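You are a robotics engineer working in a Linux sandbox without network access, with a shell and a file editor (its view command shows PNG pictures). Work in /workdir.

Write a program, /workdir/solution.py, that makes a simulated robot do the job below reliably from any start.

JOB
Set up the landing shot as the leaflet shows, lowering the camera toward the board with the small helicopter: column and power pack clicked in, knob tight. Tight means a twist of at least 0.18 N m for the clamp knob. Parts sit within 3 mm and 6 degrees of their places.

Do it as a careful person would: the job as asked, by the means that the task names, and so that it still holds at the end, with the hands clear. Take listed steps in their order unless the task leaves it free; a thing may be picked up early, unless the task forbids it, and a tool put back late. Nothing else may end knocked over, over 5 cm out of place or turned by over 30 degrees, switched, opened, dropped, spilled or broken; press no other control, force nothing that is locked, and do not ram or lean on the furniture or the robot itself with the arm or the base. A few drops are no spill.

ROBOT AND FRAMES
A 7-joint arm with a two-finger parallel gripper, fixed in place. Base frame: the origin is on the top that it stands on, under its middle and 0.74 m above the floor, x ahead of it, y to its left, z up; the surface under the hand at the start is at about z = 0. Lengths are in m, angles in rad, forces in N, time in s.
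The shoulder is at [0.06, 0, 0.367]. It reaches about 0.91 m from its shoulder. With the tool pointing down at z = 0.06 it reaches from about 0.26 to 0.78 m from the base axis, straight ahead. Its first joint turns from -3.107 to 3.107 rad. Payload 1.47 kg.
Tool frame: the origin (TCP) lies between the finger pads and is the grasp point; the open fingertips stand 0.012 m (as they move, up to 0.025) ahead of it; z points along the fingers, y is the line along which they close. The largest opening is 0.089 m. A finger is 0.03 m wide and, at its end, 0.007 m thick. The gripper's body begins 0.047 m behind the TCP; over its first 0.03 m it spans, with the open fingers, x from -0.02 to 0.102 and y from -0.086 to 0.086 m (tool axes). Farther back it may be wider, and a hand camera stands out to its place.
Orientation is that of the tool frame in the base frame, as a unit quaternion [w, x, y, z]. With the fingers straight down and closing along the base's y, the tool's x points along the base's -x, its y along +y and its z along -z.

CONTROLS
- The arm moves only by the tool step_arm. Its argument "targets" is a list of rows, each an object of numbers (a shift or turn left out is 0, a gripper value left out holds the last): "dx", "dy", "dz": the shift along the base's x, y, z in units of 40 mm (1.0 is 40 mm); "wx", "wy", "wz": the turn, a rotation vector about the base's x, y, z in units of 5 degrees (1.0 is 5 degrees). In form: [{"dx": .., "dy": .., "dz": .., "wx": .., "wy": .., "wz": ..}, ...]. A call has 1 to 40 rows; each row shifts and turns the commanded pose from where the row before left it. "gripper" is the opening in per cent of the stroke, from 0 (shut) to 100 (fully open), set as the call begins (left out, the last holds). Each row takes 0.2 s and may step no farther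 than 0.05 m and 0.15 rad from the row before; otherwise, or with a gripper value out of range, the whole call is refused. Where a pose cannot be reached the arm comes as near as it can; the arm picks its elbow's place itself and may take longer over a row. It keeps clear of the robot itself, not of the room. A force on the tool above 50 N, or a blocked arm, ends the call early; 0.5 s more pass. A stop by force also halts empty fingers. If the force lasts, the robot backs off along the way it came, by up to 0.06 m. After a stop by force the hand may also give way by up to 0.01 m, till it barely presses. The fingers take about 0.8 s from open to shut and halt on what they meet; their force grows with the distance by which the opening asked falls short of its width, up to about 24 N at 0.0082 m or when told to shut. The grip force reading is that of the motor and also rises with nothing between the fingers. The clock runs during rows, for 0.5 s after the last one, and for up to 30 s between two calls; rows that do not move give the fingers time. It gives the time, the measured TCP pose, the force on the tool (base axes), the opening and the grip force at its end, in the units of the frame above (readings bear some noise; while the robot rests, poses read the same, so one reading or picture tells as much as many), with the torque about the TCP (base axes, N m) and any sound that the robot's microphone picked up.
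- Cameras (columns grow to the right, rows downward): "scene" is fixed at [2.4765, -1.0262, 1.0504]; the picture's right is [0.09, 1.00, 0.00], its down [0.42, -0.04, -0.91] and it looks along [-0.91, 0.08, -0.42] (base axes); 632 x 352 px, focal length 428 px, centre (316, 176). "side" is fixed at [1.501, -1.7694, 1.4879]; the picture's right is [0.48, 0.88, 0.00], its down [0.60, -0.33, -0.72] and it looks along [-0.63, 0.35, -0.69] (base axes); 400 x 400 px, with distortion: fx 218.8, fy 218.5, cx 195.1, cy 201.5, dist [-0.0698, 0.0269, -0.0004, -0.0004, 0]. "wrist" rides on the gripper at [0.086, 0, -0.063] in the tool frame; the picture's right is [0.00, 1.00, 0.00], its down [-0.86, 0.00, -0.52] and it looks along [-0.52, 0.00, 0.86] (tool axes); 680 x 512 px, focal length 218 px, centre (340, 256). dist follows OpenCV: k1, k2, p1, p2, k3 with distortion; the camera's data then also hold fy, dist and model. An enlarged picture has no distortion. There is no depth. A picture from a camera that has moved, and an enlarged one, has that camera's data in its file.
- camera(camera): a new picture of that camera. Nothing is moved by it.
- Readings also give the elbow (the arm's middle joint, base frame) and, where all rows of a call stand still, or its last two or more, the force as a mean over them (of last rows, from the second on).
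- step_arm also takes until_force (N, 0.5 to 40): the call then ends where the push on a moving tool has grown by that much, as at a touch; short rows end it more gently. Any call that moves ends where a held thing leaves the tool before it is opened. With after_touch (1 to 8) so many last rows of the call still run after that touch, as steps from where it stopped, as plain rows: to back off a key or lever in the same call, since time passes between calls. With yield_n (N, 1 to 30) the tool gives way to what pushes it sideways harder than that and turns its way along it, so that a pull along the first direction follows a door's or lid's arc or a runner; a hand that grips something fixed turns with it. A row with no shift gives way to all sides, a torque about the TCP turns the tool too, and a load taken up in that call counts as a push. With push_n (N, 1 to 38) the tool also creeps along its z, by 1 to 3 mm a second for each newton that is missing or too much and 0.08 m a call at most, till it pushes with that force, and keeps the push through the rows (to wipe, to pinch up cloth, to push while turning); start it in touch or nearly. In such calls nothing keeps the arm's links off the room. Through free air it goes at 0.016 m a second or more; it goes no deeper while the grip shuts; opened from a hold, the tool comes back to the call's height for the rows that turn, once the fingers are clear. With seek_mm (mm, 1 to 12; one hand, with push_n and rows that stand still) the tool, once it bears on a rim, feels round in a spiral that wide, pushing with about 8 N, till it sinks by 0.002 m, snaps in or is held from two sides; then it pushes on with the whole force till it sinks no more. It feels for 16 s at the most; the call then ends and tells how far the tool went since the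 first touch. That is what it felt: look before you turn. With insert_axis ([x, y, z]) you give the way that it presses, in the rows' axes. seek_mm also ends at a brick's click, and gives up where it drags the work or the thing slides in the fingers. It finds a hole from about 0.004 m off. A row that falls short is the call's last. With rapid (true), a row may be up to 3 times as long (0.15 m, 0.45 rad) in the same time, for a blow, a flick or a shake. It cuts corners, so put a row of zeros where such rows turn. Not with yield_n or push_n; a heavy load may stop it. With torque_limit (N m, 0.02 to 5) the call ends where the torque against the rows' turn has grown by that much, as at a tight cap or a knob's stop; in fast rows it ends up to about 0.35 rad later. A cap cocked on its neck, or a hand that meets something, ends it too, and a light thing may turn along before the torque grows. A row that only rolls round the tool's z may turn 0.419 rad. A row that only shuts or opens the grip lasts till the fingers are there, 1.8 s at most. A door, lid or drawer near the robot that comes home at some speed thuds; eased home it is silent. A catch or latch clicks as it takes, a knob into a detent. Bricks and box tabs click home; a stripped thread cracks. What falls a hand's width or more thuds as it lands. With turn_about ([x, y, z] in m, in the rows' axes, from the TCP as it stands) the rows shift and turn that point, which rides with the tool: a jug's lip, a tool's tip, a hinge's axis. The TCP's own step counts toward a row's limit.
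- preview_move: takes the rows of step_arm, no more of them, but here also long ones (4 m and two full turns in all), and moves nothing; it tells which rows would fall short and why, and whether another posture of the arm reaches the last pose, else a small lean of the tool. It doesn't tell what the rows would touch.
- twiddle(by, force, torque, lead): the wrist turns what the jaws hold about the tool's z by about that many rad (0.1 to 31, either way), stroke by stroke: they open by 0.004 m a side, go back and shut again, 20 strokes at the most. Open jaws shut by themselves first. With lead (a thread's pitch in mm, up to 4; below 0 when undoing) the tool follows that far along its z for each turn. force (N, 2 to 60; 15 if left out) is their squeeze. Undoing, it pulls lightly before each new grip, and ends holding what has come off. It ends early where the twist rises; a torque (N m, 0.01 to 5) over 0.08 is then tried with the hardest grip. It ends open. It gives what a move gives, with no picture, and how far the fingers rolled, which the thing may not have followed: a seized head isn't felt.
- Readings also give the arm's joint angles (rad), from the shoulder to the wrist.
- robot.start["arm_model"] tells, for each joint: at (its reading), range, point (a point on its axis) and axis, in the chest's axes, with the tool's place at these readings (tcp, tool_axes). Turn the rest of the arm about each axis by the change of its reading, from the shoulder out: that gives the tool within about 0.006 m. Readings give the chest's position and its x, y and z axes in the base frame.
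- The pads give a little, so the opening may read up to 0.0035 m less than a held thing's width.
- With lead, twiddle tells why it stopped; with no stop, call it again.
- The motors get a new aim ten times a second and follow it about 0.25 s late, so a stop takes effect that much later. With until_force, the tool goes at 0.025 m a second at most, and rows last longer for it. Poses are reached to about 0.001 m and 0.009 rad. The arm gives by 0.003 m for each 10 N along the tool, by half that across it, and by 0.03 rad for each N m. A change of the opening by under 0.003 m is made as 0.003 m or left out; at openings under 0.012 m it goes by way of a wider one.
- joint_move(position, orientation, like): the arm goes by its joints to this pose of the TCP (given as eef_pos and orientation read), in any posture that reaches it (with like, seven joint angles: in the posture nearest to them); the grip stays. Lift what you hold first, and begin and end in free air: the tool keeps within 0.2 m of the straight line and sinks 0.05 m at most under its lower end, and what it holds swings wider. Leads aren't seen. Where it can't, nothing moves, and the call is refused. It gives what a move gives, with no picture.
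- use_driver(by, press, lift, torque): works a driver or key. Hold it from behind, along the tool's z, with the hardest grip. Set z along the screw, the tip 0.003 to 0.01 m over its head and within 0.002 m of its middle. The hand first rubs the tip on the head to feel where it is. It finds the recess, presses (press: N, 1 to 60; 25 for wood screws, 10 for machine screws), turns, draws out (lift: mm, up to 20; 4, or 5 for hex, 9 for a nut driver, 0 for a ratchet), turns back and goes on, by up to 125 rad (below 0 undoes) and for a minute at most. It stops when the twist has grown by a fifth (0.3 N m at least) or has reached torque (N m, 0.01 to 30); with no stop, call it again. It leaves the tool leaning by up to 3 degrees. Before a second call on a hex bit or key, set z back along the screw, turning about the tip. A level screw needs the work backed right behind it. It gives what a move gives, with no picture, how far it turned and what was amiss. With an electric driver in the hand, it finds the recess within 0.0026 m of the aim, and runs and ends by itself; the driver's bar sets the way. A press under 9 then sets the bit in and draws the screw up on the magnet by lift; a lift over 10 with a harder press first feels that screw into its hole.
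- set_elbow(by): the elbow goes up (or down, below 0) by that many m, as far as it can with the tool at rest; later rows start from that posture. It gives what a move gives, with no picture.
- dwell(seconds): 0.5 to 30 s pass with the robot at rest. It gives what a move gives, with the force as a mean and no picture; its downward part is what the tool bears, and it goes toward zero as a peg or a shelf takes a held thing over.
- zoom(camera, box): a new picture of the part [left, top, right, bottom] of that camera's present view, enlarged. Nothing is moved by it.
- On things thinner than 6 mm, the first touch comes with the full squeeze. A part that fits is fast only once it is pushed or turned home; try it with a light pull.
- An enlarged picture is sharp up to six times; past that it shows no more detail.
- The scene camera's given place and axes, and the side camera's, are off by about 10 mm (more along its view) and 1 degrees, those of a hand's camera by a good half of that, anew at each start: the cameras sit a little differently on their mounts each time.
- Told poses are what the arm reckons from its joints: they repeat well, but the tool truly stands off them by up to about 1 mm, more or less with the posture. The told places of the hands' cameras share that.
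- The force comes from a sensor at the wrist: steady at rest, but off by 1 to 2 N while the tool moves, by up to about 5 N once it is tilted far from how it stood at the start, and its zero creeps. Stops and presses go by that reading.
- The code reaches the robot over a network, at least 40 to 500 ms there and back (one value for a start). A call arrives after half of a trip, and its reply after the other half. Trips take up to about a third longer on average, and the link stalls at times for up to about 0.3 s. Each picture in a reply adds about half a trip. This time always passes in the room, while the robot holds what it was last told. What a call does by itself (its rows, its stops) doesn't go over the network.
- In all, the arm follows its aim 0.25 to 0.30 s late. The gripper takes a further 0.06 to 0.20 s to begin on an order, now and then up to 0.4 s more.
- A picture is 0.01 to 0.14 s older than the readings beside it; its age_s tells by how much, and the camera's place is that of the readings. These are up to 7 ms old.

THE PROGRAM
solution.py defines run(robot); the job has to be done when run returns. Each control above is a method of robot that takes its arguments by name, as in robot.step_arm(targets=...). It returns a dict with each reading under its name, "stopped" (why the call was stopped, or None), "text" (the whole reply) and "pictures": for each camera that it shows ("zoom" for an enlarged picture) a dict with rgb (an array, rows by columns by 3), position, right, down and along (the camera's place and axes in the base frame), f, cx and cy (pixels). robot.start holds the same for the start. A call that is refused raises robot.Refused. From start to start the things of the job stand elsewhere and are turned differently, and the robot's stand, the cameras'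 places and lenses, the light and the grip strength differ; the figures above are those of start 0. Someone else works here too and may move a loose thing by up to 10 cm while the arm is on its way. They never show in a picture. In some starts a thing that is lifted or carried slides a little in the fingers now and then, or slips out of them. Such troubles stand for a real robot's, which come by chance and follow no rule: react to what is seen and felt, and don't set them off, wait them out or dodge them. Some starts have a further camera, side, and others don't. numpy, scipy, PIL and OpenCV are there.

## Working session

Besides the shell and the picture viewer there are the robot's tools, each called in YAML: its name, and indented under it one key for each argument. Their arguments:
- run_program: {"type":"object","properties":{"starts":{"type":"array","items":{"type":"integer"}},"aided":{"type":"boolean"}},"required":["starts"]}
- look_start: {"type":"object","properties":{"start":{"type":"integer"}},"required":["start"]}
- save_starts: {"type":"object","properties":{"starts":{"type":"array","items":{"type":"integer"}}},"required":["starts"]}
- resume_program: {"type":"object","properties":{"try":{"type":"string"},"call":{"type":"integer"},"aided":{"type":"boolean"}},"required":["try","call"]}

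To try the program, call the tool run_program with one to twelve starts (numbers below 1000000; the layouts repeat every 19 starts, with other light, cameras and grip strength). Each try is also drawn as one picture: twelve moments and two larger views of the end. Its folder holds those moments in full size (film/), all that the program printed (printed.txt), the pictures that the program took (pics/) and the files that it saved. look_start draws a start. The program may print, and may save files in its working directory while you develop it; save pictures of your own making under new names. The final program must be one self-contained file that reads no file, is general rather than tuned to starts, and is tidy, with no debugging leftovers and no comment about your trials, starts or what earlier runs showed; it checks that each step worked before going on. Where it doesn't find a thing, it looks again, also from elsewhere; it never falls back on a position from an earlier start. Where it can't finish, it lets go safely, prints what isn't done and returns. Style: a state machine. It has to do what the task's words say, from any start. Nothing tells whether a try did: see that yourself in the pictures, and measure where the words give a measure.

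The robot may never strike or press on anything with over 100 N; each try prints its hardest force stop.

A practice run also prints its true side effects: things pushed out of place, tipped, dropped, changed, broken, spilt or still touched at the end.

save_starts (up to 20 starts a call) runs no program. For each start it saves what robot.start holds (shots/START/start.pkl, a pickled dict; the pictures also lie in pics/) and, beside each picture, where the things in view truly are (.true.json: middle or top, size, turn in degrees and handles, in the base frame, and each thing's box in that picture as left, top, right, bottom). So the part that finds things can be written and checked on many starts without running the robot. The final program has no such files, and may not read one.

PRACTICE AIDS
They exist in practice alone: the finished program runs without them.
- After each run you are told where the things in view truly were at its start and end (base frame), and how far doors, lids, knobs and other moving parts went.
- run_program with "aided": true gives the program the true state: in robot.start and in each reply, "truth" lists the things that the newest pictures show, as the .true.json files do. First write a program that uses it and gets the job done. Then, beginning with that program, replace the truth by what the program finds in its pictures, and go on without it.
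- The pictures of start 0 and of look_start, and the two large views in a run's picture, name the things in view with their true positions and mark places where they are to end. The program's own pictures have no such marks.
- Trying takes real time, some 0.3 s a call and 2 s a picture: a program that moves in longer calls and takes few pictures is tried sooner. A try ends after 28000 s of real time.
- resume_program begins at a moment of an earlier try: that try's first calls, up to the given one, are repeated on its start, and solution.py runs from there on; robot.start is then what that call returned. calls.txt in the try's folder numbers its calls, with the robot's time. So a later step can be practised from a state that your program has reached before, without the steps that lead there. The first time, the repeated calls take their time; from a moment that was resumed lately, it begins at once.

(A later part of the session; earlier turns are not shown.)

```bash
cd /workdir; sed -n 325,480p runs/037_start129/trace.txt | cut -c1-220 | grep -v "  seat v1"; cat src/60_pilot.py src/70_spotter.py
```

```text
== pick_camera t 514.9 call 241 cpu 60
   #242 step_arm 1 [ 1.6 -0.3  0.5]  -> [616.7 190.2 118.3] F [ 0.  -0.5 -0.4] T [ 70.  10. -20.] w 65.9 
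  locate v081_pick_camera camera 0.8 err [0.1 0.  0.1] -180.0
   #245 step_arm 1 [-0.6  0.4  0.2]  -> [616.6 191.5 119.3] F [ 0.1 -0.6 -0.4] T [ 90.  20. -20.] w 65.9 
   #246 step_arm 12 [ -0.1  -0.1 -55.1] {'until_force': 5} -> [616.2 191.   63.6] F [-0.1 -0.5 -0.3] T [ 70.   0. -10.] w 65.9 
   #247 step_arm 1 [0 0 0] {'gripper': 0.0} -> [616.2 191.   63.8] F [-0.1 -0.5 -0.3] T [ 70. -10. -10.] w 44.1 
   #248 step_arm 8 [ 0.   0.  86.5]  -> [615.5 190.7 150.3] F [-0.1 -0.6 -1.9] T [ 90.   0. -20.] w 44.1 
== carry_camera t 524.4 call 248 cpu 61
  held v082_carry_camera sup 0.64 0.64 2 change [-0.6  0.2  0.5] [ 0.2  0.4 -0.2] err [ 0.1 -0.2  1.1] 179.9
   #250 swing [420.5 265.  316.7] [0.58, -0.06, 0.05, 2.14, -0.0, 1.07, -0.93] off 0.05
   #251 swing [421.  265.1 281.4] [0.58, -0.02, 0.06, 2.2, -0.01, 0.96, -0.92] off 0.05
== align_camera t 528.0 call 251 cpu 61
  held v083_align_camera sup 0.64 0.64 2 change [-0.  -1.1  0.1] [-1.5  0.   0. ] err [-0.1  0.2  1.3] 179.9
  seat v083_align_camera sup 0.83 change [-0.4  0.4  0. ] -0.0
   #253 step_arm 3 [ -0.4  -0.2 -22.1]  -> [420.7 264.7 259. ] F [-0.2 -0.4 -1.8] T [ 60. -20. -20.] w 44.1 
  held v084_align_camera sup 0.66 0.66 2 change [-0.  0. -0.] [ 0.  0. -0.] err [-0.4  0.6  0.9] 179.9
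  seat v084_align_camera sup 0.75 change [-0.5  0.3  0.1] -0.0
   #255 step_arm 1 [-0.1  0.   0.2]  -> [420.9 264.7 259.7] F [-0.1 -0.5 -1.7] T [ 80.   0. -20.] w 44.1 
== seat_camera t 530.4 call 255 cpu 61
   #256 step_arm 23 [  0.   0. -45.] {'until_force': 5} -> [421.2 264.4 248.3] F [-0.1 -0.4 -1.6] T [ 40.  20. -10.] w 44.1 stopped in row 9: touch
  left 28.6
   #257 step_arm 3 [0 0 0] {'push_n': 8, 'seek_mm': 3, 'insert_axis': [0, 0, -1]} -> [419.6 266.  220. ] F [-0.5 -0.7  5.3] T [200. 190. -40.] w 44.1 the tool went since the first touch: [-0.0016, 0.0013, -0.0001]
== release_camera t 551.4 call 257 cpu 61
   #258 step_arm 1 [0 0 0] {'gripper': 76.126} -> [419.4 265.8 220. ] F [-0.2 -0.5 -0.2] T [ 70. -20. -20.] w 67.1 
   #259 step_arm 7 [-0.8 -0.2 55. ]  -> [418.5 264.3 272. ] F [-0.2 -0.4 -0.5] T [ 60. -20. -20.] w 67.1 
== check_camera t 555.4 call 259 cpu 61
   #260 swing [418.4 264.6 307.8] [0.56, -0.06, 0.08, 2.17, -0.01, 1.03, -0.97] off 0.0
   #261 swing [393.2 192.6 303.5] [0.21, -0.35, 0.04, 2.57, 0.78, 0.93, -0.23] off 0.01
  seat v085_check_camera sup 0.85 change [-1.4  0.1  0.1] -0.0
   #263 swing [419.  145.2 255. ] [0.03, -0.09, -0.08, 2.54, 1.07, 1.09, -2.34] off 0.12
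  seat v086_check_camera sup 0.86 change [-1.4 -0.8  0. ] -0.0
  placed camera 0.58 off [-0.2  0.3  0.1] [ 0.5 -0.1  3.4] err [ 1.7 -0.7  0.6] -179.9 tilt 0
== choose_camera t 561.5 call 264 cpu 62
== approach_power-pack t 561.5 call 264 cpu 64
   #265 step_arm 1 [0 0 0] {'gripper': 58.559} -> [418.9 145.6 255.1] F [-0.5  0.  -1.7] T [ 220.  -30. -100.] w 52.3 
   #266 swing [743.1 267.6 111.6] [0.73, 1.07, -0.4, 1.24, -0.18, 0.62, -1.93] off 0.03
  locate v088_approach_power-pack power pack 1.44 err [ 0.4 -0.2  0.6] tilt 89/90
== pick_power-pack t 567.6 call 268 cpu 64
   #269 step_arm 2 [  1.1   0.3 -31.8]  -> [744.1 270.2  80.5] F [ 1.  -0.5 -0.3] T [ 60. 120. -20.] w 52.3 
  locate v089_pick_power-pack power pack 1.39 err [ 0.9 -0.3  0.8] tilt 90/90
   #272 step_arm 1 [-0.3  0.3 -0.5]  -> [743.9 270.1  79.3] F [ 0.9 -0.6 -0.2] T [ 60. 100. -10.] w 52.3 
   #273 step_arm 11 [ 24.5 -13.7 -47.3] {'until_force': 5} -> [768.  257.3  32.5] F [ 1.1 -0.4 -0.2] T [ 40. 120. -10.] w 52.3 
   #274 step_arm 1 [0 0 0] {'gripper': 0.0} -> [767.8 256.6  31.9] F [ 1.1 -0.5 -0.3] T [ 40. 110. -20.] w 30.0 
   #275 step_arm 8 [ 0.  0. 86.]  -> [767.7 256.4 117.5] F [ 0.9 -0.5 -0.7] T [50. 90.  0.] w 30.0 
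== carry_power-pack t 577.4 call 275 cpu 64
  held v090_carry_power-pack sup 0.95 0.98 2 change [ 0.5 -0.3  0.2] [-0.2 -0.5 -0. ] err [1.2 0.2 0.5] 
   #277 swing [ 550.  -102.7  146.5] [0.05, 0.7, -0.22, 1.6, -0.06, 1.31, -1.8] off 0.01
   #278 swing [435.9 -71.4 164. ] [-0.5, 0.64, 0.29, 1.74, -0.02, 1.59, -2.53] off 0.0
   #279 swing [489.8  67.  120.2] [-0.61, 0.88, 0.72, 1.7, -0.14, 1.39, -2.46] off 0.02
== set_down_power-pack t 583.8 call 279 cpu 64
  held v091_set_down_power-pack sup 0.87 0.98 21 change [-6.6  3.8 -5.6] [ 8.8 15.2 -0.1] err [-1.7  1.3 -6.2] 
   #281 step_arm 4 [ -3.8   2.2 -46.9]  -> [485.5  68.9  73.7] F [-0.9 -0.3 -0.9] T [ 70. -70. -90.] w 30.0 
   #282 step_arm 18 [  0.    0.  -35.1] {'until_force': 3} -> [485.5  68.6  38.9] F [-0.8 -0.2 -1.1] T [ 70. -40. -70.] w 30.0 
  left -4.5
   #283 step_arm 1 [0 0 0] {'gripper': 60.248} -> [485.5  68.6  38.9] F [-0.8 -0.2 -0.8] T [ 80. -40. -80.] w 53.8 
   #284 step_arm 7 [ 20.7 -11.7  49.6]  -> [506.8  57.1  88.9] F [-1.  -0.1 -0.8] T [ 60. -60. -80.] w 53.8 
   #285 step_arm 2 [ 0.   0.  23.1]  -> [506.   57.  111.4] F [-1.  -0.2 -0.8] T [ 70. -70. -90.] w 53.8 
== choose_power-pack t 593.9 call 285 cpu 65
   #286 swing [505.4  58.1 146.4] [-0.66, 0.63, 0.76, 1.93, -0.2, 1.12, -2.42] off 0.0
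   #287 swing [488.3  80.4 148.4] [0.26, 0.35, -0.0, 2.12, -0.18, 0.94, -0.67] off 0.0
   #289 swing [479.7 117.7 141.9] [0.37, 0.37, -0.04, 2.1, -0.14, 0.94, 0.96] off 0.03
   #291 swing [502.1  -0.4 122. ] [-0.23, 0.41, 0.0, 2.21, 0.81, 0.86, 2.27] off 0.02
  locate v094_choose_power-pack power pack 0.99 err [ 0.9 -0.2  0.2] -179.6
== approach_power-pack t 602.8 call 292 cpu 71
   #293 step_arm 1 [0 0 0] {'gripper': 47.297} -> [502.1  -0.3 122.1] F [-0.5 -0.2 -1.2] T [140. -60. -70.] w 42.1 
   #294 swing [487.8  68.1 109. ] [0.12, 0.31, 0.03, 2.38, -0.02, 0.46, -0.88] off 0.03
  locate v096_approach_power-pack power pack 1.13 err [ 0.4 -0.2  0.3] 0.4
== pick_power-pack t 613.9 call 296 cpu 71
   #297 step_arm 1 [ -0.5  -0.  -14.1]  -> [487.9  67.9  94.5] F [-0.1 -0.5 -0.5] T [ 80.   0. -10.] w 42.1 
  locate v097_pick_power-pack power pack 1.15 err [ 0.4 -0.3  0.4] -179.8
   #300 step_arm 1 [-0.1 -0.2  0.2]  -> [487.4  67.8  94.7] F [-0.2 -0.4 -0.5] T [ 70. -20. -10.] w 42.1 
   #301 step_arm 11 [  0.   -0.  -54.9] {'until_force': 5} -> [487.3  67.6  40. ] F [ 0.  -0.5 -0.2] T [ 70.  10. -10.] w 42.1 
   #302 step_arm 1 [0 0 0] {'gripper': 0.0} -> [487.2  67.6  40. ] F [-0.1 -0.4 -0.3] T [ 70.   0. -10.] w 19.9 
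   #303 step_arm 8 [ 0.   0.  86.7]  -> [487.   67.4 126.4] F [ 0.1 -0.3 -1. ] T [ 40.  30. -20.] w 19.9 
== carry_power-pack t 622.8 call 303 cpu 71
  held v098_carry_power-pack sup 0.91 0.93 2 change [-0.1  0.2  0.1] [-0.1  0.1 -0. ] err [ 0.2 -0.3 -0.1] 0.2
   #305 swing [487.1  66.9 206.5] [0.1, 0.06, 0.05, 2.35, -0.0, 0.73, -0.89] off 0.0
   #306 swing [420.3 265.4 337.2] [0.59, -0.08, 0.05, 2.1, 0.0, 1.12, 0.58] off 0.05
   #307 swing [420.6 265.7 301.4] [0.58, -0.04, 0.05, 2.17, 0.0, 1.02, 0.58] off 0.05
== align_power-pack t 627.4 call 307 cpu 72
  held v099_align_power-pack sup 0.92 0.96 2 change [0.4 0.1 0.2] [ 0.1 -1.3  0. ] err [0.  0.7 1.1] 0.2
  seat v099_align_power-pack sup 0.63 change [-1.1  1.4 -0.7] -0.2
   #309 step_arm 3 [ -0.6   1.4 -22.8]  -> [419.5 266.7 278.3] F [-0.3 -0.5 -0.8] T [ 80. -40. -10.] w 19.9 
  held v100_align_power-pack sup 0.93 0.97 2 change [0.6 0.  0.4] [ 0.1 -0.6  0. ] err [-0.1  0.6  1.4] 0.8
   #311 step_arm 1 [-0.4 -0.1 -0.1]  -> [419.4 266.8 278.7] F [-0.2 -0.4 -0.6] T [ 60. -30. -10.] w 19.9 
== seat_power-pack t 629.7 call 311 cpu 72
   #312 step_arm 10 [  0.    0.  -18.1] {'until_force': 5} -> [420.1 266.8 269.3] F [ 0.  -0.7  1.5] T [ 50. -20. -10.] w 19.9 stopped in row 9: touch
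  left 3.8
   #313 step_arm 3 [0 0 0] {'push_n': 8, 'seek_mm': 3, 'insert_axis': [0, 0, -1]} -> [420.7 266.4 265.7] F [-0.5 -1.5  7.2] T [ 60. -20. -80.] w 19.9 the tool went since the first touch: [0.0007, 0.0, -0.0028]
== release_power-pack t 649.4 call 313 cpu 72
   #314 step_arm 1 [0 0 0] {'gripper': 48.874} -> [420.6 266.4 265.8] F [-0.1 -0.2 -0.1] T [ 30. -20. -20.] w 42.9 
   #315 step_arm 7 [ 1.4  0.1 55. ]  -> [421.  264.9 317.4] F [ 0.  -0.3 -0.5] T [ 40.   0. -20.] w 42.9 
== press_power-pack t 652.9 call 315 cpu 72
   #316 swing [419.3 266.7 328.7] [0.56, -0.07, 0.08, 2.12, 0.01, 1.09, 0.58] off 0.08
   #317 step_arm 1 [0 0 0] {'gripper': 0.0} -> [419.4 266.7 328.6] F [-0.2 -0.3 -0.3] T [ 70. -20. -20.] w 0.0 
   #318 step_arm 3 [  0.   0. -43.]  -> [419.8 266.9 286.2] F [-0.2 -0.3 -0.2] T [ 50. -20. -10.] w 0.0 
   #319 step_arm 7 [  0.    0.  -13.6] {'until_force': 4} -> [419.4 266.7 279.6] F [-0.7 -0.5  0.5] T [ 50. -20. -10.] w 0.0 stopped in row 6: touch
  left 2.5
   #320 step_arm 8 [0 0 0] {'push_n': 8} -> [418.5 267.1 277.8] F [-3.1 -1.7  7. ] T [-30. 170.  10.] w 0.0 
   #321 step_arm 8 [0 0 0] {'push_n': 11} -> [419.3 267.1 273. ] F [-4.3 -2.1  8.6] T [-30. 110.  10.] w 0.0 heard: snap
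   #322 step_arm 7 [ 0.1 -0.7 55.6]  -> [419.4 265.3 324.2] F [-0.1 -0.3 -0.2] T [ 30. -10. -20.] w 0.0 
== check_power-pack t 664.4 call 322 cpu 72
   #323 swing [392.7 342.4 343.6] [0.95, 0.43, 0.03, 1.45, -0.34, 1.78, 1.0] off 0.02
   #325 swing [446.8 339.8 345.6] [0.85, 0.55, 0.07, 1.27, -0.4, 1.81, -2.22] off 0.07
  placed power pack 0.94 off [ 0.1 -0.4 -0.5] [-0.3 -0.5  2.4] err [-0.3 -1.3  1.1] 179.5 tilt 1
== choose_power-pack t 670.7 call 326 cpu 72
== inspect_ t 670.7 call 326 cpu 72
   #327 swing [447.4 340.  381.1] [0.86, 0.55, 0.08, 1.16, -0.41, 1.91, -2.26] off 0.01
   #328 swing [555.1 139.1 256.2] [0.0, 0.73, -0.01, 1.34, 0.6, 1.78, -2.2] off 0.01
   #338 swing [554.6 139.7 291. ] [-0.01, 0.69, -0.0, 1.31, 0.6, 1.83, -2.16] off 0.01
   #339 swing [418.7 412.  340.1] [0.99, 0.77, 0.03, 0.91, -0.35, 1.96, -2.17] off 0.03
   #340 swing [417.4 413.1 305.8] [0.98, 0.76, 0.04, 1.03, -0.34, 1.87, -2.14] off 0.03
   #350 swing [471.8 330.4 336. ] [0.7, 0.46, -0.02, 1.37, -0.02, 1.61, -0.36] off 0.02
  placed black boulder 0.85 off [ 1.  -0.   0.9] [-0.3 -0.2 -0.1] err [ 0.2 -0.6  1.2] -0.1 tilt 0
  placed white boulder 0.82 off [0.1 0.5 0.8] [-0.  -0.1  0.7] err [ 0.1 -0.5  1.2] -0.4 tilt 0
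  placed helicopter 0.67 off [-0.9  0.4  0.6] [ 0.  -0.1 -0.1] err [0.6 0.3 0.4] -0.1 tilt 0
  placed column 0.79 off [-0.1  0.1  1.1] [0.1 0.1 0.2] err [ 0.8 -0.1  1.1] -179.9 tilt 0
  placed bracket 0.63 off [0.2 0.4 0.6] [-0.   0.1 -0.3] err [0.9 0.4 1.7] -0.2 tilt 0
  placed knob 0.77 off [-0.3 -0.5 -0.3] [-0.3  0.3 -0.1] err [ 0.9 -0.2  1.4] -141.3 tilt 0
  placed lamp 0.7 off [ 0.1  0.7 -1.6] [ 0.1  0.4 -0.1] err [-0.  -0.1  0.2] -121.3 tilt 0
  placed camera 0.59 off [ 0.7 -1.1  0.6] [-0.5 -0.2  6.9] err [ 0.4 -0.8  0.3] 179.7 tilt 0
  placed power pack 0.68 off [-0.5 -0.2 -0.2] [ 1.  -0.7 -0.7] err [-0.3 -1.   1.1] 179.9 tilt 1


class Scene:
    """What is known of the table, and the floor above which the hand is safe from what is not known."""

    def __init__(self):
        self.board = self.leaflet = None
        self.parts, self.lost_at, self.fast, self.unsure, self.floor = {}, {}, set(), set(), 0.29
        self.spots = np.array([(x, y, 0.) for x in np.arange(-0.8, 0.8, 0.025) for y in np.arange(-0.8, 0.8, 0.025)])
        self.is_table = np.zeros(len(self.spots), bool)

    def boxes(self, but=None):
        boxes = list(STAND_BOXES)
        if self.board is not None:
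            boxes += placed(self.board, BOARD_BOXES + WALL_BOXES)
            if self.leaflet is None:
                boxes += placed(self.board, [box(640, 300, 0, 280, 0, 270)])
        if self.leaflet is not None:
            boxes += placed(self.leaflet, LEAFLET_BOXES)
        return boxes + [b for part, T in self.parts.items() if part is not but for b in placed(T, part.boxes)]

    def bodies(self, but=None):
        fixed = [(STAND, np.eye(4)), (BOARD, self.board), (LEAFLET, self.leaflet)]
        loose = [(part.shape, T) for part, T in self.parts.items() if part is not but]
        return [(shape, T) for shape, T in fixed + loose if T is not None]

    def home(self, part):
        """Where the leaflet puts a part, going by where its bearer is."""
        return levelled((self.board if part.bearer is None else self.parts[part.bearer]) @ part.seat)

    def at_turn_of(self, part):
        """The scene as it will be once the parts before this one are in their places."""
        scene = copy.copy(self)
        scene.parts = dict(self.parts)
        for earlier in PARTS[:PARTS.index(part)]:
            scene.parts[earlier] = scene.home(earlier)
        return scene

    def ground_under(self, point):
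        """The spot on the board or the table under a point."""
        on_board = (np.abs(apply(inv(self.board), point)[:2]) < BOARD_BOXES[0][1][:2]).all()
        return np.array([*point[:2], GROUND / 1000 * on_board])

    def is_taken(self, point):
        """Whether a point lies within a known part, the robot's stand or the leaflet."""
        boxes = STAND_BOXES + [b for part, T in self.parts.items() for b in placed(T, part.boxes)]
        boxes += [] if self.leaflet is None else placed(self.leaflet, LEAFLET_BOXES[:1])
        return clearance(np.array([[*point, 0.]]), boxes) < 0.002

    def lose(self, part):
        if part not in self.fast:
            self.lost_at[part] = apply(self.parts.pop(part), part.shape.middle)
            self.unsure.discard(part)

    def missing(self):
        return [part for part in PARTS if part not in self.parts]

    def map_table(self, view):
        uv = view.project(self.spots)
        seen = view.contains(uv)
        self.is_table[seen] |= view.colours['table'][tuple(uv[seen].astype(int).T[::-1])]

    def free_spots(self, part, near):
        """Roomy places on the table for a part, within easy reach and not far from near, the best first."""
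        outside, edges = self.spots[~self.is_table], ConvexHull(self.spots[self.is_table, :2]).equations
        to_edge = -(self.spots[:, :2] @ edges[:, :2].T + edges[:, 2]).max(1)
        inland = to_edge > 0.04 + norm(part.shape.v - part.balance).max()
        spots = np.array([spot for spot in self.spots[inland & (np.abs(norm(self.spots) - 0.48) < 0.17)]
                          if norm(outside - spot).min() > 0.045]).reshape(-1, 3)
        ball = np.column_stack([spots + (0, 0, 0.02), np.full(len(spots), part.shape.radius + 0.03)])
        cost = -40 * clearance(ball[:, None], self.boxes(part)) + 4 * np.abs(norm(spots) - 0.48) + norm(spots - near)
        best = []
        for spot in spots[np.argsort(cost)]:
            if all(norm(spot - other) > 0.09 for other in best):
                best.append(spot)
        return best[:4]


ATTITUDES = np.array([frame(turn(lean * np.cos(way), lean * np.sin(way), 0) @ turn(0, 0, yaw) @ turn(0, np.pi, 0))
                      for lean in (0, 0.3, 0.6, 0.9) for way in np.arange(8 if lean else 1) * np.pi / 4
                      for yaw in np.arange(12) * np.pi / 6])


class Pilot:
    """Takes the hand, and what it holds, through the free space of the scene."""

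    def __init__(self, robot, scene):
        self.arm, self.planner, self.scene = Arm(robot), Planner(robot.start), scene
        self.held = self.in_hand = self.anchor = self.support = self.sag = None
        self.handled = set()

    def load(self):
        """Spheres round the hand and what it holds, also where that may sag to."""
        down, sags = -self.arm.pose[2, :3], () if self.held is None else {0, self.sag}
        held = [carried(shift(*sag * down) @ self.in_hand, self.held.spheres) for sag in sags]
        return np.vstack([hand_spheres(self.arm.width), *held])

    def travel(self, T, q):
        """Go by the joints to the pose T in the posture q, in legs short enough to run as planned."""
        kin = self.planner.kin
        legs = self.planner.route(self.arm.q, q, self.scene.boxes(), self.load(), self.scene.floor, self.is_holding())
        here = self.arm.q
        while legs:
            way = kin.forward(np.linspace(here, legs[0], 11))[0]
            path = way[:, :3, 3]
            if (norm(path - np.linspace(path[0], path[-1], 11)).max() < 0.1
                    and path[:, 2].min() > min(path[0, 2], path[-1, 2]) - 0.03):
                try:
                    self.arm.swing_to(way[-1] if len(legs) > 1 else T, legs[0])
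                    here = legs.pop(0)
                    continue
                except Refusal:
                    if np.abs(legs[0] - here).max() < 0.1:
                        raise
            legs.insert(0, (here + legs[0]) / 2)

    def face(self, point, distance, slant, unlike=()):
        """Bring the camera to see the point from about this far and this far off the vertical,
        with the hand turned otherwise than in the poses unlike."""
        boxes = self.scene.boxes()
        for scale in (1, 1.25, 1.6, 2.2):
            poses = ATTITUDES.copy()
            aim = apply(self.arm.mount, scale * distance * unit(np.array([0, -0.3, 1])))
            poses[:, :3, 3] = point - poses[:, :3, :3] @ aim
            rays = unit(apply(poses, self.arm.mount[:3, 3]) - point)
            cost = 2 * np.abs(np.arccos(rays[:, 2]) - slant)
            for T in unlike:
                cost += 0.6 * np.maximum(0, 1.4 - Rot.from_matrix(poses[:, :3, :3] @ T[:3, :3].T).magnitude())
                cost += 1.5 * np.maximum(0, 0.45 - norm(poses[:, 2, :3] - T[2, :3]))
            sight = point + rays[:, None] * np.linspace(0.05, scale * distance, 12)[:, None]
            cost += 2 * (clearance(np.dstack([sight, np.full(sight.shape[:2], 0.01)]), boxes) < 0)
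            load = self.load()
            free = (clearance(carried(poses, load), boxes) > 0.025) & (lowest(poses, load) > self.scene.floor)
            if free.any():
                q, strain = self.planner.postures(poses[free, None], boxes, self.arm.q)
                best = np.argmin(strain + cost[free])
                if strain[best] + cost[free][best] < 1.5 * scale:
                    return self.travel(poses[free][best], q[best])
        raise Trouble('no place to look from')

    def rise(self, least=0.):
        """Go straight up to carrying height."""
        top = over(self.arm.aim, self.load(), least)
        if top[2, 3] > self.arm.aim[2, 3] + 0.002:
            self.arm.go_to(top, 0.012)

    def slide_to(self, T):
        """Move the open hand in to a pose, minding any touch."""
        if not self.arm.move_to(T, 0.005, until_force=5) and not self.arm.move_to(T, 0.002, until_force=5):
            if norm(T[:3, 3] - self.arm.pose[:3, 3]) > 0.003:
                raise Trouble('the hand met something')

    def take(self, part, width, makeshift):
        """Shut the fingers on a part that should be this wide between them."""
        self.arm.set_opening(0)
        self.handled.add(part)
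        if abs(self.arm.width + 0.0005 - width) > 0.004:
            self.arm.set_opening(max(width, self.arm.width) + LEAST_SLACK)
            raise Trouble(f'the fingers missed the {part.name}')
        self.held, self.in_hand = part, inv(self.arm.pose) @ self.scene.parts.pop(part)
        lever = self.arm.pose[:2, :3] @ (apply(self.in_hand, part.balance) - (0, 0, fingertip(width) - 0.008))
        self.anchor, self.support, self.sag = self.in_hand, 0., 1.5 * norm(lever) * makeshift

    def is_holding(self):
        return self.held is not None and self.arm.width > 0.008

    def lift_out(self):
        """Raise the held part clear of whatever is under it."""
        for _ in range(5):
            self.rise(0.012)
            if clearance(carried(self.arm.pose, self.load()), self.scene.boxes()) > 0.01:
                break

    def back_out(self):
        """Draw the empty hand back if it is among things, and rise."""
        hand = carried(self.arm.pose, self.load())
        if min(clearance(hand, self.scene.boxes()), lowest(np.eye(4), hand) - 0.03) < 0.015:
            self.arm.move_to(self.arm.aim @ BACK_OFF, 0.008, until_force=15)
        self.rise()

    def lower(self, level, force):
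        """Take the tool down toward a level till it meets this force; gives how far above the level it stays."""
        arm = self.arm
        arm.move_by(-(arm.aim[2, 3] - level + 0.005) * UP, step=0.002, until_force=force)
        return arm.pose[2, 3] - level

    def release(self, T):
        """Let go of the held part at the pose T, slide back from it and rise."""
        arm, part = self.arm, self.held
        arm.set_opening(widest_opening(arm.pose, arm.width + 0.0015, self.scene.boxes()))
        self.scene.parts[part], self.held = T, None
        arm.go_to(arm.aim @ BACK_OFF, 0.008)
        self.rise()


LIKELY, POSSIBLE = 0.45, 0.33
# How far a held part may stray, in the tool's axes: with its faces flat on the pads, or held by points and edges
FLAT_HOLD, POINT_HOLD = (0.0007, 0.0004, 0.0007, 0.006, 0.015, 0.006), (0.001, 0.001, 0.0005, 0.015, 0.015, 0.08)
FLAT_SLIDE, POINT_SLIDE = (0.006, 0.0004, 0.006, 0.01, 0.2, 0.01), (0.006, 0.002, 0.006, 0.1, 0.2, 0.1)
SLIDES = [(x, 0, z, 0, angle, 0) for x, z in ((0, 0), (0, 0.008), (0.008, 0.004), (-0.008, 0.004))
          for angle in (0, 0.15, -0.15, 0.3, -0.3)]
SWINGS = [(0, 0, z, 0, way * angle, 0) for z in (0, 0.008) for way in (1, -1) for angle in np.arange(0.45, 1.6, 0.15)]
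NUDGES = [shift(0.002 * x, 0.002 * y, 0) for x, y in ((1, 0), (0, 1), (-1, 0), (0, -1))]


class Spotter:
    """Keeps the scene, and the pose of what the hand holds, true to what the hand camera sees."""

    def __init__(self, pilot):
        self.pilot, self.arm, self.scene = pilot, pilot.arm, pilot.scene

    def scan(self, thorough=False):
        """From one wide picture, forget the parts that have left their places and look for the missing ones."""
        scene, view = self.scene, self.arm.look()
        scene.map_table(view)
        for part, T in list(scene.parts.items()):
            if has_left(part, T, view, scene.bodies(part)):
                scene.lose(part)
        for colour in dict.fromkeys(part.colour for part in scene.missing()):
            for spot in list(strangers(view, scene.bodies(), colour))[:5]:
                wanted = [part for part in scene.missing() if part.colour == colour]
                if wanted and not scene.is_taken(spot + 0.015 * UP):
                    self.identify(wanted, scene.ground_under(spot), thorough)

    def identify(self, parts, spot, thorough):
        """Enter in the scene the one of these parts that lies near a spot, if any does."""
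        scene, found = self.scene, []
        view = self.arm.look(spot[None] + 0.02 * UP, max(part.shape.radius for part in parts) + 0.045)
        for part in parts:
            any_way = thorough or part in self.pilot.handled
            stances = part.rests if any_way else part.stances[:2 if part in (COLUMN, PACK) else 1]
            T, rated = locate(part, [view], spot, 0.065 if part.shape.radius > 0.04 else 0.035, scene.bodies(), stances)
            if rated > (POSSIBLE if any_way else LIKELY) and not scene.is_taken(apply(T, part.balance)):
                found.append((rated, part, T, any_way))
        if found:
            _, part, T, any_way = max(found, key=lambda entry: entry[0])
            scene.parts[part] = T
            if any_way:
                scene.unsure.add(part)

    def relocate(self, part, views, stances=()):
        """Measure a part anew where it was last seen, or forget it if it isn't about there."""
        scene, old = self.scene, self.scene.parts[part]
        spot = scene.ground_under(apply(old, part.balance))
        T, rated = locate(part, views, spot, 0.02, scene.bodies(part), [shift(*-spot) @ old, *stances],
                          [] if stances else [old])
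        if rated > LIKELY or rated > POSSIBLE and (stances or part.is_near(T, old)):
            scene.parts[part] = part.turned_like(T, old)
        else:
            scene.lose(part)

    def examine(self):
        """Measure the parts that may lie any way round, from three sides."""
        while self.scene.unsure:
            part, views = self.scene.unsure.pop(), []
            middle = apply(self.scene.parts[part], part.shape.middle)
            for _ in range(3):
                self.pilot.face(middle, 0.2, 0.55, [view.tool for view in views])
                views.append(self.arm.look(middle[None], part.shape.radius + 0.03))
            self.relocate(part, views, part.rests)

    def measure_held(self, view):
        """Find how the held part sits between the fingers: near where it was gripped, unless it has slid."""
        pilot, tool = self.pilot, self.arm.pose
        part, gripped, pivot = pilot.held, tool @ pilot.anchor, tool @ shift(0, 0, 0.008)
        firm, loose = POINT_HOLD if part in BOULDERS else FLAT_HOLD, POINT_SLIDE if part in SCENERY else FLAT_SLIDE

        def fitted(guess, sigma):
            return fit(part.shape, guess, [view], sigma, 0.005, self.scene.bodies(), pivot)

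        T, support = fitted(gripped, firm)
        for slides in (SLIDES if support < max(0.55, pilot.support - 0.06) else SLIDES[:1], SWINGS):
            guesses = [pivot @ twist(np.array(slide)) @ inv(pivot) @ gripped for slide in slides]
            slid, better = max((fitted(guess, loose) for guess in guesses), key=lambda found: found[1])
            if better > support + (0.12 if slides is SWINGS else 0.04):
                T, support, pilot.anchor = slid, better, inv(tool) @ part.turned_like(slid, gripped)
            if support > 0.5:
                break
        if support < 0.4:
            raise Trouble(f'the {part.name} does not show in the hand')
        pilot.in_hand, pilot.support = inv(tool) @ part.turned_like(T, gripped), support

    def measure_seat(self, part, view, held=()):
        """Where a part's home appears in a view, or None if its bearer doesn't show."""
        scene, bearer, home = self.scene, part.bearer, self.scene.home(part)
        shape, T = (BOARD_CLOSE, scene.board) if bearer is None else (bearer.shape, scene.parts[bearer])
        others = [body for body in scene.bodies(bearer) if body[0] is not BOARD] + list(held)
        tilt, yaw = {BRACKET: (0.01, 0.02), CAMERA: (0.01, 0.03), COLUMN: (0.002, 0.01)}.get(bearer, (0.002, 0.003))
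        sigma = np.array([0.002, 0.002, 0.0005, tilt, tilt, yaw])
        mouth = shift(*home[:3, 3] + part.depth * UP)
        seen, support = fit(shape, T, [view], sigma, 0.004, others, mouth)
        for nudge in NUDGES if 0 < support < 0.6 else ():
            other, better = fit(shape, T @ nudge, [view], sigma, 0.002, others, mouth)
            if better > support + 0.06:
                seen, support = other, better
        return levelled(seen @ part.seat) if support > 0.48 else None

    def measure_placed(self, parts, point, distance, sides):
        """Look at placed parts from several sides and enter where they are, forgetting those that don't show."""
        scene, tried, views = self.scene, [], {part: [] for part in parts}
        homes = {part: scene.home(part) for part in parts}
        for _ in range(sides):
            self.pilot.face(point, distance, 0.65, tried)
            tried.append(self.arm.pose)
            for part in parts:
                view = self.arm.look(apply(scene.parts[part], part.shape.v), 0.022)
                seat = self.measure_seat(part, view)
                if seat is not None:
                    view.pose = shift(*(homes[part] - seat)[:3, 3]) @ view.pose
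                views[part].append(view)
        for part in parts:
            old, sigma = scene.parts[part], np.array([0.004, 0.004, 0.002, 0.03, 0.03, 0.15])
            T, support = fit(part.shape, old, views[part], sigma, 0.006, scene.bodies(part))
            scene.parts[part] = part.turned_like(T if support > LIKELY else old, homes[part])
            if support <= LIKELY:
                scene.lose(part)
```

```bash
cd /workdir; cat src/00_head.py src/20_parts.py
```

```text
"""Build the landing shot rig with the hand camera and the wrist force sensor.

The board calibrates the camera. Each part is found by fitting its model to the pictures, picked
with a grasp that is clear both where it lies and where it goes (or turned on the table first),
measured in the hand, seated by feel and checked. The states are the methods of Job.
"""
import collections
import copy
import functools
import itertools

import cv2
import numpy as np
from scipy.optimize import least_squares
from scipy.spatial import ConvexHull
from scipy.spatial.transform import Rotation as Rot

UP = np.array([0., 0., 1.])


class Trouble(Exception):
    """A step did not go as planned."""


class Refusal(Trouble):
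    """The robot would not take a call, and has not moved."""


# ------------------------------------------------------------------ frames
def frame(R=None, p=(0, 0, 0)):
    T = np.eye(4)
    T[:3, 3] = p
    if R is not None:
        T[:3, :3] = R
    return T


def turn(*w):
    return Rot.from_rotvec(w).as_matrix()


def shift(x, y, z):
    return frame(None, (x, y, z))


def flat(x, y, yaw, z=0.):
    return frame(turn(0, 0, yaw), (x, y, z))


def twist(x):
    return frame(turn(*x[3:6]), x[:3])


def inv(T):
    return frame(T[:3, :3].T, -T[:3, :3].T @ T[:3, 3])


def apply(T, points):
    """Points carried by one pose, or by each of a stack of poses."""
    points = np.asarray(points)
    moved = points @ np.swapaxes(T[..., :3, :3], -1, -2)
    return moved + (T[..., None, :3, 3] if points.ndim > 1 else T[..., :3, 3])


def rotation_between(A, B):
    return Rot.from_matrix(B[:3, :3] @ A[:3, :3].T).as_rotvec()


def yaw_of(T):
    return np.arctan2(T[1, 0] - T[0, 1], T[0, 0] + T[1, 1])


def levelled(T):
    return flat(*T[:2, 3], yaw_of(T), T[2, 3])


def norm(v, axis=-1):
    return np.linalg.norm(v, axis=axis)


def unit(v):
    return v / (norm(v)[..., None] + 1e-15)



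# --------------------------------------------------------------- the parts
ROUND = 24


class Grip:
    """Two opposite sides for the pads, given in mm: the closing axis, their distance and points between them
    (or pairs of facing points on them), of which the pads must cover a share with a margin. With less
    margin than firm the grip is a makeshift, which only serves to move or turn the part on the table."""

    def __init__(self, axis, width, points, share=0.3, margin=3., firm=0., cost=0.):
        self.axis, self.share, self.cost = np.array(axis, float), share, cost
        self.width, self.margin, self.firm = width / 1000, margin / 1000, firm / 1000
        self.points = np.reshape(points, (len(points), -1, 3))[::1 + len(points) // 80] / 1000


def corner_grips(one, other, points):
    """The grips across the corners of a block with these two sides."""
    diagonals = np.add(one, other), np.subtract(one, other)
    return [Grip(unit(diagonal), norm(diagonal), points, margin=4.5, firm=np.inf) for diagonal in diagonals]


def patch(xs, ys, zs):
    """A grid of points over these three spans."""
    return list(itertools.product(*(np.linspace(a, b, 1 + int((b - a) / 2.5)) for a, b in (xs, ys, zs))))


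class Part:
    """A part's model and what the leaflet asks of it.

    Its frame is at the middle of its foot. It sits at the offset seat from the part that bears it (or
    from the board), goes in by depth, looks the same in folds turns about its z, has its weight (N)
    at balance and stands on the points of its hull (by default its shape's). Lengths are given in mm.
    """

    def __init__(self, name, shape, boxes, grips, colour, seat, depth, folds, weight, balance, bearer=None, hull=None):
        self.name, self.shape, self.boxes, self.grips, self.colour = name, shape, boxes, grips, colour
        self.seat, self.depth, self.bearer = shift(*np.array(seat) / 1000), depth / 1000, bearer
        self.folds, self.weight, self.balance = folds, weight, np.array(balance) / 1000
        self.hull = shape.v if hull is None else hull / 1000
        self.twins = np.array([flat(0, 0, 2 * np.pi * k / folds) for k in range(folds)])
        cells = np.unique(np.round(shape.points / 0.008), axis=0, return_index=True)[1]
        self.spheres = np.column_stack([shape.points[cells], np.full(len(cells), 0.002)])
        self.stances, self.rests = self.find_stances(0.0015), self.find_stances(-0.0035)

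    def find_stances(self, least):
        """The poses on a table with its balance point this far within its foot: upright, then the steadiest."""
        v, found = self.hull - self.balance, []
        for normal in np.unique(np.round(ConvexHull(v).equations[:, :3], 4), axis=0):
            R = Rot.align_vectors([-UP], [normal])[0].as_matrix()
            points = v @ R.T
            foot = ConvexHull(points[points[:, 2] < points[:, 2].min() + 0.0004, :2], qhull_options='QJ')
            found.append((-foot.equations[:, 2].max(), R))
        kept = [np.eye(3)]
        for margin, R in sorted(found, key=lambda entry: -entry[0]):
            if margin > least and all((self.twins[:, :3, :3] @ R[2] @ other[2]).max() < 0.96 for other in kept):
                kept.append(R)
        return [self.set_on_table(R) for R in kept]

    def set_on_table(self, R):
        """The pose with this attitude in which it touches the table, with its balance point over the origin."""
        return frame(R, (*-R[:2] @ self.balance, -(self.hull @ R[2]).min()))

    def rights_itself(self, R, stance):
        """Whether the part, let go in this attitude, rolls into this stance."""
        v, up = self.hull - self.balance, R[2]
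        for _ in range(80):
            foot = v[(v @ up).argmin()]
            up = unit(up + 0.015 * unit(foot - (foot @ up) * up))
        return (self.twins[:, :3, :3] @ up @ stance[2, :3]).max() > 0.98

    def turned_like(self, T, like):
        """Of the poses that look the same as T, the one nearest to like."""
        yaw, step = yaw_of(inv(T) @ like), 2 * np.pi / self.folds
        return T @ flat(0, 0, yaw if self.folds == ROUND else step * round(yaw / step))

    def is_near(self, T, other):
        """Whether the part lies much the same in two poses."""
        return norm(apply(self.turned_like(T, other), self.shape.v) - apply(other, self.shape.v)).max() < 0.007


def boulder(name, corners, flats, colour, crater, balance):
    """A boulder also rests on flats, each given as the way up and the height of its middle when it does.
    It is gripped where its outermost points face each other, with the pads well past both, and rather not
    across its length, where it tends to turn."""
    hull, grips = np.array(corners), []
    for *up, height in flats:
        hull += np.outer(np.maximum(0, ((0, 0, 15) - hull) @ unit(np.array(up)) - height), unit(np.array(up)))
    hull[:, 2] = np.maximum(hull[:, 2], 0)
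    points = 1000 * Shape(lump(hull, core=(0, 0, 14))).points
    for rise, count in ((0, 18), (0.4, 9), (-0.4, 9), (0.8, 6), (-0.8, 6), (1.2, 3), (-1.2, 3), (np.pi / 2, 1)):
        for axis in (turn(0, 0, k * np.pi / count) @ turn(0, rise, 0)[:, 0] for k in range(count)):
            along = points @ axis
            near, far = points[along < along.min() + 1.5], points[along > along.max() - 1.5]
            pairs = np.array(list(itertools.product(near, far)))
            pairs = pairs[unit(pairs[:, 1] - pairs[:, 0]) @ axis > 0.96]
            if len(pairs):
                width = np.ptp(along) - 1.5
                grips.append(Grip(axis, width, pairs, share=0, margin=4.5, firm=6.5, cost=0.12 * max(0, width - 38)))
    boxes = [box(*np.ptp(points[:, :2], axis=0), 0, points[:, 2].max())]
    shape = Shape(lump(corners, core=(0, 0, 14)), crease=3)
    return Part(name, shape, boxes, grips, colour, (*crater, GROUND), 7, 1, 0.8, balance, hull=hull)


def helicopter_shape():
    solids = [block(27.4, 27.4, 15, 40), post(4.8, 40, 65, n=12), block(29.5, 29.5, 65, 69.5)]
    for a, b in itertools.product((-1, 1), repeat=2):
        solids += [post(3.4, 0, 4, 24.1 * a, 24.1 * b, 12), rod((24.1 * a, 24.1 * b, 4), (17 * a, 17 * b, 35), 1.5)]
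    blade = [(x, side * y, z) for x, y in ((5, 3.5), (20.6, 6.6), (62.7, 2.4)) for side in (-1, 1) for z in (-0.6, 0.6)]
    solids += [turned(lump(blade), 0, 0, yaw + half, to=(0, 0, z))
               for yaw, z in ((0.175, 48.8), (-0.175, 57.7)) for half in (0, np.pi)]
    return Shape(*solids, spacing=3., crease=1.)


def camera_shape():
    profile = [(44 - 6 * (1 - np.sin(a)), 3 * (1 - np.cos(a))) for a in np.arange(4) * np.pi / 6]
    rings = [(side, 33 + z) for side, z in profile] + [(side, 67 - z) for side, z in profile[::-1]]
    rim = [(38, 28, 67), (38, 28, 75), (33.6, 23.6, 75), (30.6, 20.6, 73.5), (30.6, 20.6, 67)]
    return Shape(post(13.8, 0, 33), loft([rounded_square(side, max(side / 2 - 19, 0.2), z) for side, z in rings]),
                 loft([square(*ring) for ring in rim], hollow=True))


X, Y = (1, 0, 0), (0, 1, 0)
BLACK_BOULDER = boulder('black boulder', [
    (-5.7, -13.3, 0), (18.9, 0.4, 0), (1, -17.2, 0.4), (6.8, 10.3, 0.5), (17.5, -3.6, 0.5), (18.5, -3.1, 0.7),
    (-9.6, 13.2, 0.8), (17, 3.4, 1.3), (-1.1, -17.6, 1.9), (7.3, 10.9, 2.3), (-10, -10.3, 3.1), (-8.7, -12.5, 3.5),
    (-3.1, -16.9, 3.7), (-13, -5.2, 4), (-13.9, -8, 5.2), (-1.1, -18.5, 5.7), (19.5, 4.3, 6.7), (-16.3, 6, 6.8),
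    (-16.5, 7.6, 8.1), (-18.5, -4.2, 8.7), (-4.8, -17.5, 9.2), (-15.1, -12.1, 10.1), (-20, 1.4, 10.5),
    (1.3, -18.6, 10.8), (-20.1, -6.9, 11), (-0.1, -18.8, 11), (-5.6, 15.1, 13.7), (-11.8, -16.3, 14.5),
    (-15.1, -14.1, 15.4), (-21.3, -8.5, 16), (-9.3, -17.6, 16.8), (-13.2, -14.8, 16.9), (-19.1, -10.6, 17.3),
    (-2.4, -18.4, 17.4), (-20.6, -6.7, 17.5), (-6.3, -16.6, 19.4), (5.4, -17.1, 20.5), (-3.6, 17.4, 20.8),
    (-17.4, 5.3, 21.8), (10, 16.3, 22.5), (-1.3, 17.5, 22.7), (5.6, -15.8, 23.1), (9.5, -14.2, 23.3), (-5, 16.7, 23.4),
    (20.5, 10.2, 24.4), (17.7, 11.3, 25.2), (6.8, 15.9, 25.4), (11.4, -12.5, 25.4), (20.6, 8.9, 25.5),
    (-10.8, 11.2, 25.6), (18.3, 8.8, 26.9), (17.7, -7, 27.2), (18.5, 2.8, 29), (3.1, 11.5, 29.1), (18, -3.2, 30),
    (10.3, 8.1, 30.6)],
    [(0.275, 0.253, -0.928, 10.2), (-0.17, -0.96, 0.23, 14.2), (-0.76, 0.65, 0.02, 16.2), (0.64, -0.77, -0.03, 16.2)],
    'dark', BLACK_CRATER, (1, -0.2, 13.8))
WHITE_BOULDER = boulder('white boulder', [
    (-2.7, -4, 0), (2.2, 11.7, 0), (9.4, 10.6, 0), (4.8, 11.4, 0.4), (14.4, 6.3, 0.5), (19.2, -6.5, 0.5),
    (11.8, -13.2, 0.6), (11.6, 10, 0.7), (-17.2, 10.3, 0.8), (5.4, 14.1, 0.8), (14.5, -12.2, 0.8), (-12.8, -11, 0.9),
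    (21, -1.9, 1), (15.3, 7.2, 1.5), (-5.1, -9.3, 3), (-19, 11.8, 4.3), (21.4, 1.5, 4.3), (-11.9, -13.9, 4.6),
    (21.2, 1.5, 4.7), (20.1, -7.2, 5.5), (9.7, 17.2, 5.6), (2.6, 16, 5.8), (3.7, 17.3, 6.3), (19, 5.3, 6.8),
    (-1.8, -18.2, 8.4), (-14.6, -10.4, 8.6), (3.4, -19, 9), (15.6, 15.7, 10.6), (13.6, -15.1, 11.1),
    (-16.8, 16.4, 12.2), (-20.8, 13.7, 13.3), (16.9, 14.8, 14.2), (-13.8, -8.2, 14.5), (-18.7, 16.1, 14.6),
    (17, -10.8, 15.7), (-16.8, -2.6, 15.8), (17.7, -9.5, 16.9), (17, -8.2, 19), (14.4, 8.6, 22.3), (14.2, 11.4, 22.5),
    (-19.6, 12.3, 23.3), (3, -12.1, 23.7), (12.1, 9.6, 24.2), (-18.2, 10.5, 25.3), (13.1, -5.5, 26.6),
    (-6.6, 11.6, 27), (-16.7, 11.6, 27.1), (-6.5, 11.3, 27.3), (13.6, -0.3, 27.5), (-10.9, 5.4, 27.7),
    (-13.4, 9, 28.1), (12.1, -4.7, 28.1), (-10.6, 9.1, 28.2), (1.7, -8.5, 28.4), (-6.2, 1.6, 29.9),
    (3.3, -6.1, 30.8)],
    [(0.66, 0.56, -0.5, 10.2), (-0.165, 0.965, -0.205, 14.2), (-0.04, -0.95, -0.31, 14.2), (-0.94, -0.09, -0.32, 16.2)],
    'pale', WHITE_CRATER, (0.9, 1.5, 12.4))
HELICOPTER = Part(
    'helicopter', helicopter_shape(),
    [box(55, 55, 0, 14), box(48, 48, 14, 26), box(42, 42, 26, 40), box(127, 27, 47, 59), box(29.5, 29.5, 40, 69.5)],
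    [Grip(Y, 29.5, patch((-14, 14), (0, 0), (65, 69)), 0.7), Grip(X, 29.5, patch((0, 0), (-14, 14), (65, 69)), 0.7),
     *corner_grips((29.5, 0, 0), (0, 29.5, 0), [(0, 0, 67)])],
    'dark', (*LANDING_RING, GROUND), 7, 2, 0.8, (0, 0, 35))
COLUMN = Part(
    'column', Shape(loft([square(33, 33, 0), square(36, 36, 1.5), square(36, 36, 43)]), block(22, 22, 43, 140),
                    block(14, 14, 140, 155), post(3.9, 155, 172, n=16)),
    [box(36, 36, 0, 43), box(22, 22, 43, 140), box(14, 14, 140, 172)],
    [Grip(X, 22, patch((0, 0), (-10, 10), (48, 138)), 0.6), Grip(X, 36, patch((0, 0), (-17, 17), (3, 42)), 0.2),
     *corner_grips((36, 0, 0), (0, 0, 43), patch((0, 0), (-17, 17), (21.5, 21.5)))],
    'pale', (*SOCKET, GROUND), 41, 4, 3.2, (0, 0, 57))
BRACKET = Part(
    'bracket', Shape(loft([square(s, s, z) for s, z in ((28.6, 0), (28.6, 18), (14.6, 18), (14.6, 0))], hollow=True),
                     block(17.7, 65.3, 0, 18, 0, -46.95),
                     tube([(27, 0), (27, 18), (22.5, 18), (20.4, 16), (20.4, 0)], 0, -105)),
    [box(28.6, 28.6, 0, 18), box(17.7, 70, 0, 18, 0, -47), drum(27, 0, 18, 0, -105)],
    [Grip(X, 28.6, patch((0, 0), (-14, 14), (1, 17))), Grip(X, 17.7, patch((0, 0), (-76, -16), (1, 17))),
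     Grip(UP, 18, patch((-8, 8), (-76, -16), (9, 9))),
     *corner_grips((28.6, 0, 0), (0, 28.6, 0), patch((0, 0), (0, 0), (1, 17))),
     *(Grip(turn(0, 0, yaw)[:, 0], 54, patch((0, 0), (-105, -105), (1, 17)), 0.5, firm=np.inf, cost=1)
       for yaw in (-0.65, 0, 0.65))],
    'blue', (0, 0, 140), 32, 1, 0.6, (0, -58, 9), COLUMN)
KNOB = Part(
    'knob', Shape(tube([(16, 0), (16, 18), (4.3, 18), (4.3, 0)])), [drum(16, 0, 18)],
    [Grip(X, 32, patch((0, 0), (0, 0), (1, 17))), Grip(UP, 18, patch((-11, 11), (-11, 11), (9, 9)))],
    'red', (0, 0, 18), 14, ROUND, 0.4, (0, 0, 9), BRACKET)
LAMP = Part(
    'lamp', Shape(tube([(19.5, 0), (19.5, 22.5), (26, 22.5), (26, 34), (16.45, 34), (14.4, 32.4), (14.4, 0)])),
    [drum(19.5, 0, 22), drum(26, 22, 34)],
    [Grip(X, 52, patch((0, 0), (0, 0), (23.5, 33.5)), 0.4), Grip(X, 39, patch((0, 0), (0, 0), (1, 22)), 0.5)],
    'pale', (0, -105, -4), 22, ROUND, 0.3, (0, 0, 22), BRACKET)
CAMERA = Part(
    'camera', camera_shape(), [drum(13.8, 0, 33), box(44, 44, 33, 67), box(38, 28, 67, 75)],
    [Grip(X, 44, patch((0, 0), (-19, 19), (36, 64))), Grip(Y, 44, patch((-19, 19), (0, 0), (36, 64)))],
    'dark', (0, 0, 2), 32, 2, 0.9, (0, 0, 42), LAMP)
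PACK = Part(
    'power pack', Shape(loft([square(27, 17, 0), square(30, 20, 1.5), square(30, 20, 26)]), spacing=1.2),
    [box(30, 20, 0, 26)],
    [Grip(X, 30, patch((0, 0), (-9, 9), (2, 25))), Grip(Y, 20, patch((-14, 14), (0, 0), (2, 25))),
     Grip(UP, 26, patch((-13, 13), (-8, 8), (13, 13))),
     *corner_grips((30, 0, 0), (0, 0, 26), patch((0, 0), (-9, 9), (13, 13)))],
    'yellow', (0, 0, 66.5), 8.5, 2, 0.3, (0, 0, 13), CAMERA)
BOULDERS = [BLACK_BOULDER, WHITE_BOULDER]
SCENERY = [*BOULDERS, HELICOPTER]
PARTS = [*SCENERY, COLUMN, BRACKET, KNOB, LAMP, CAMERA, PACK]
```

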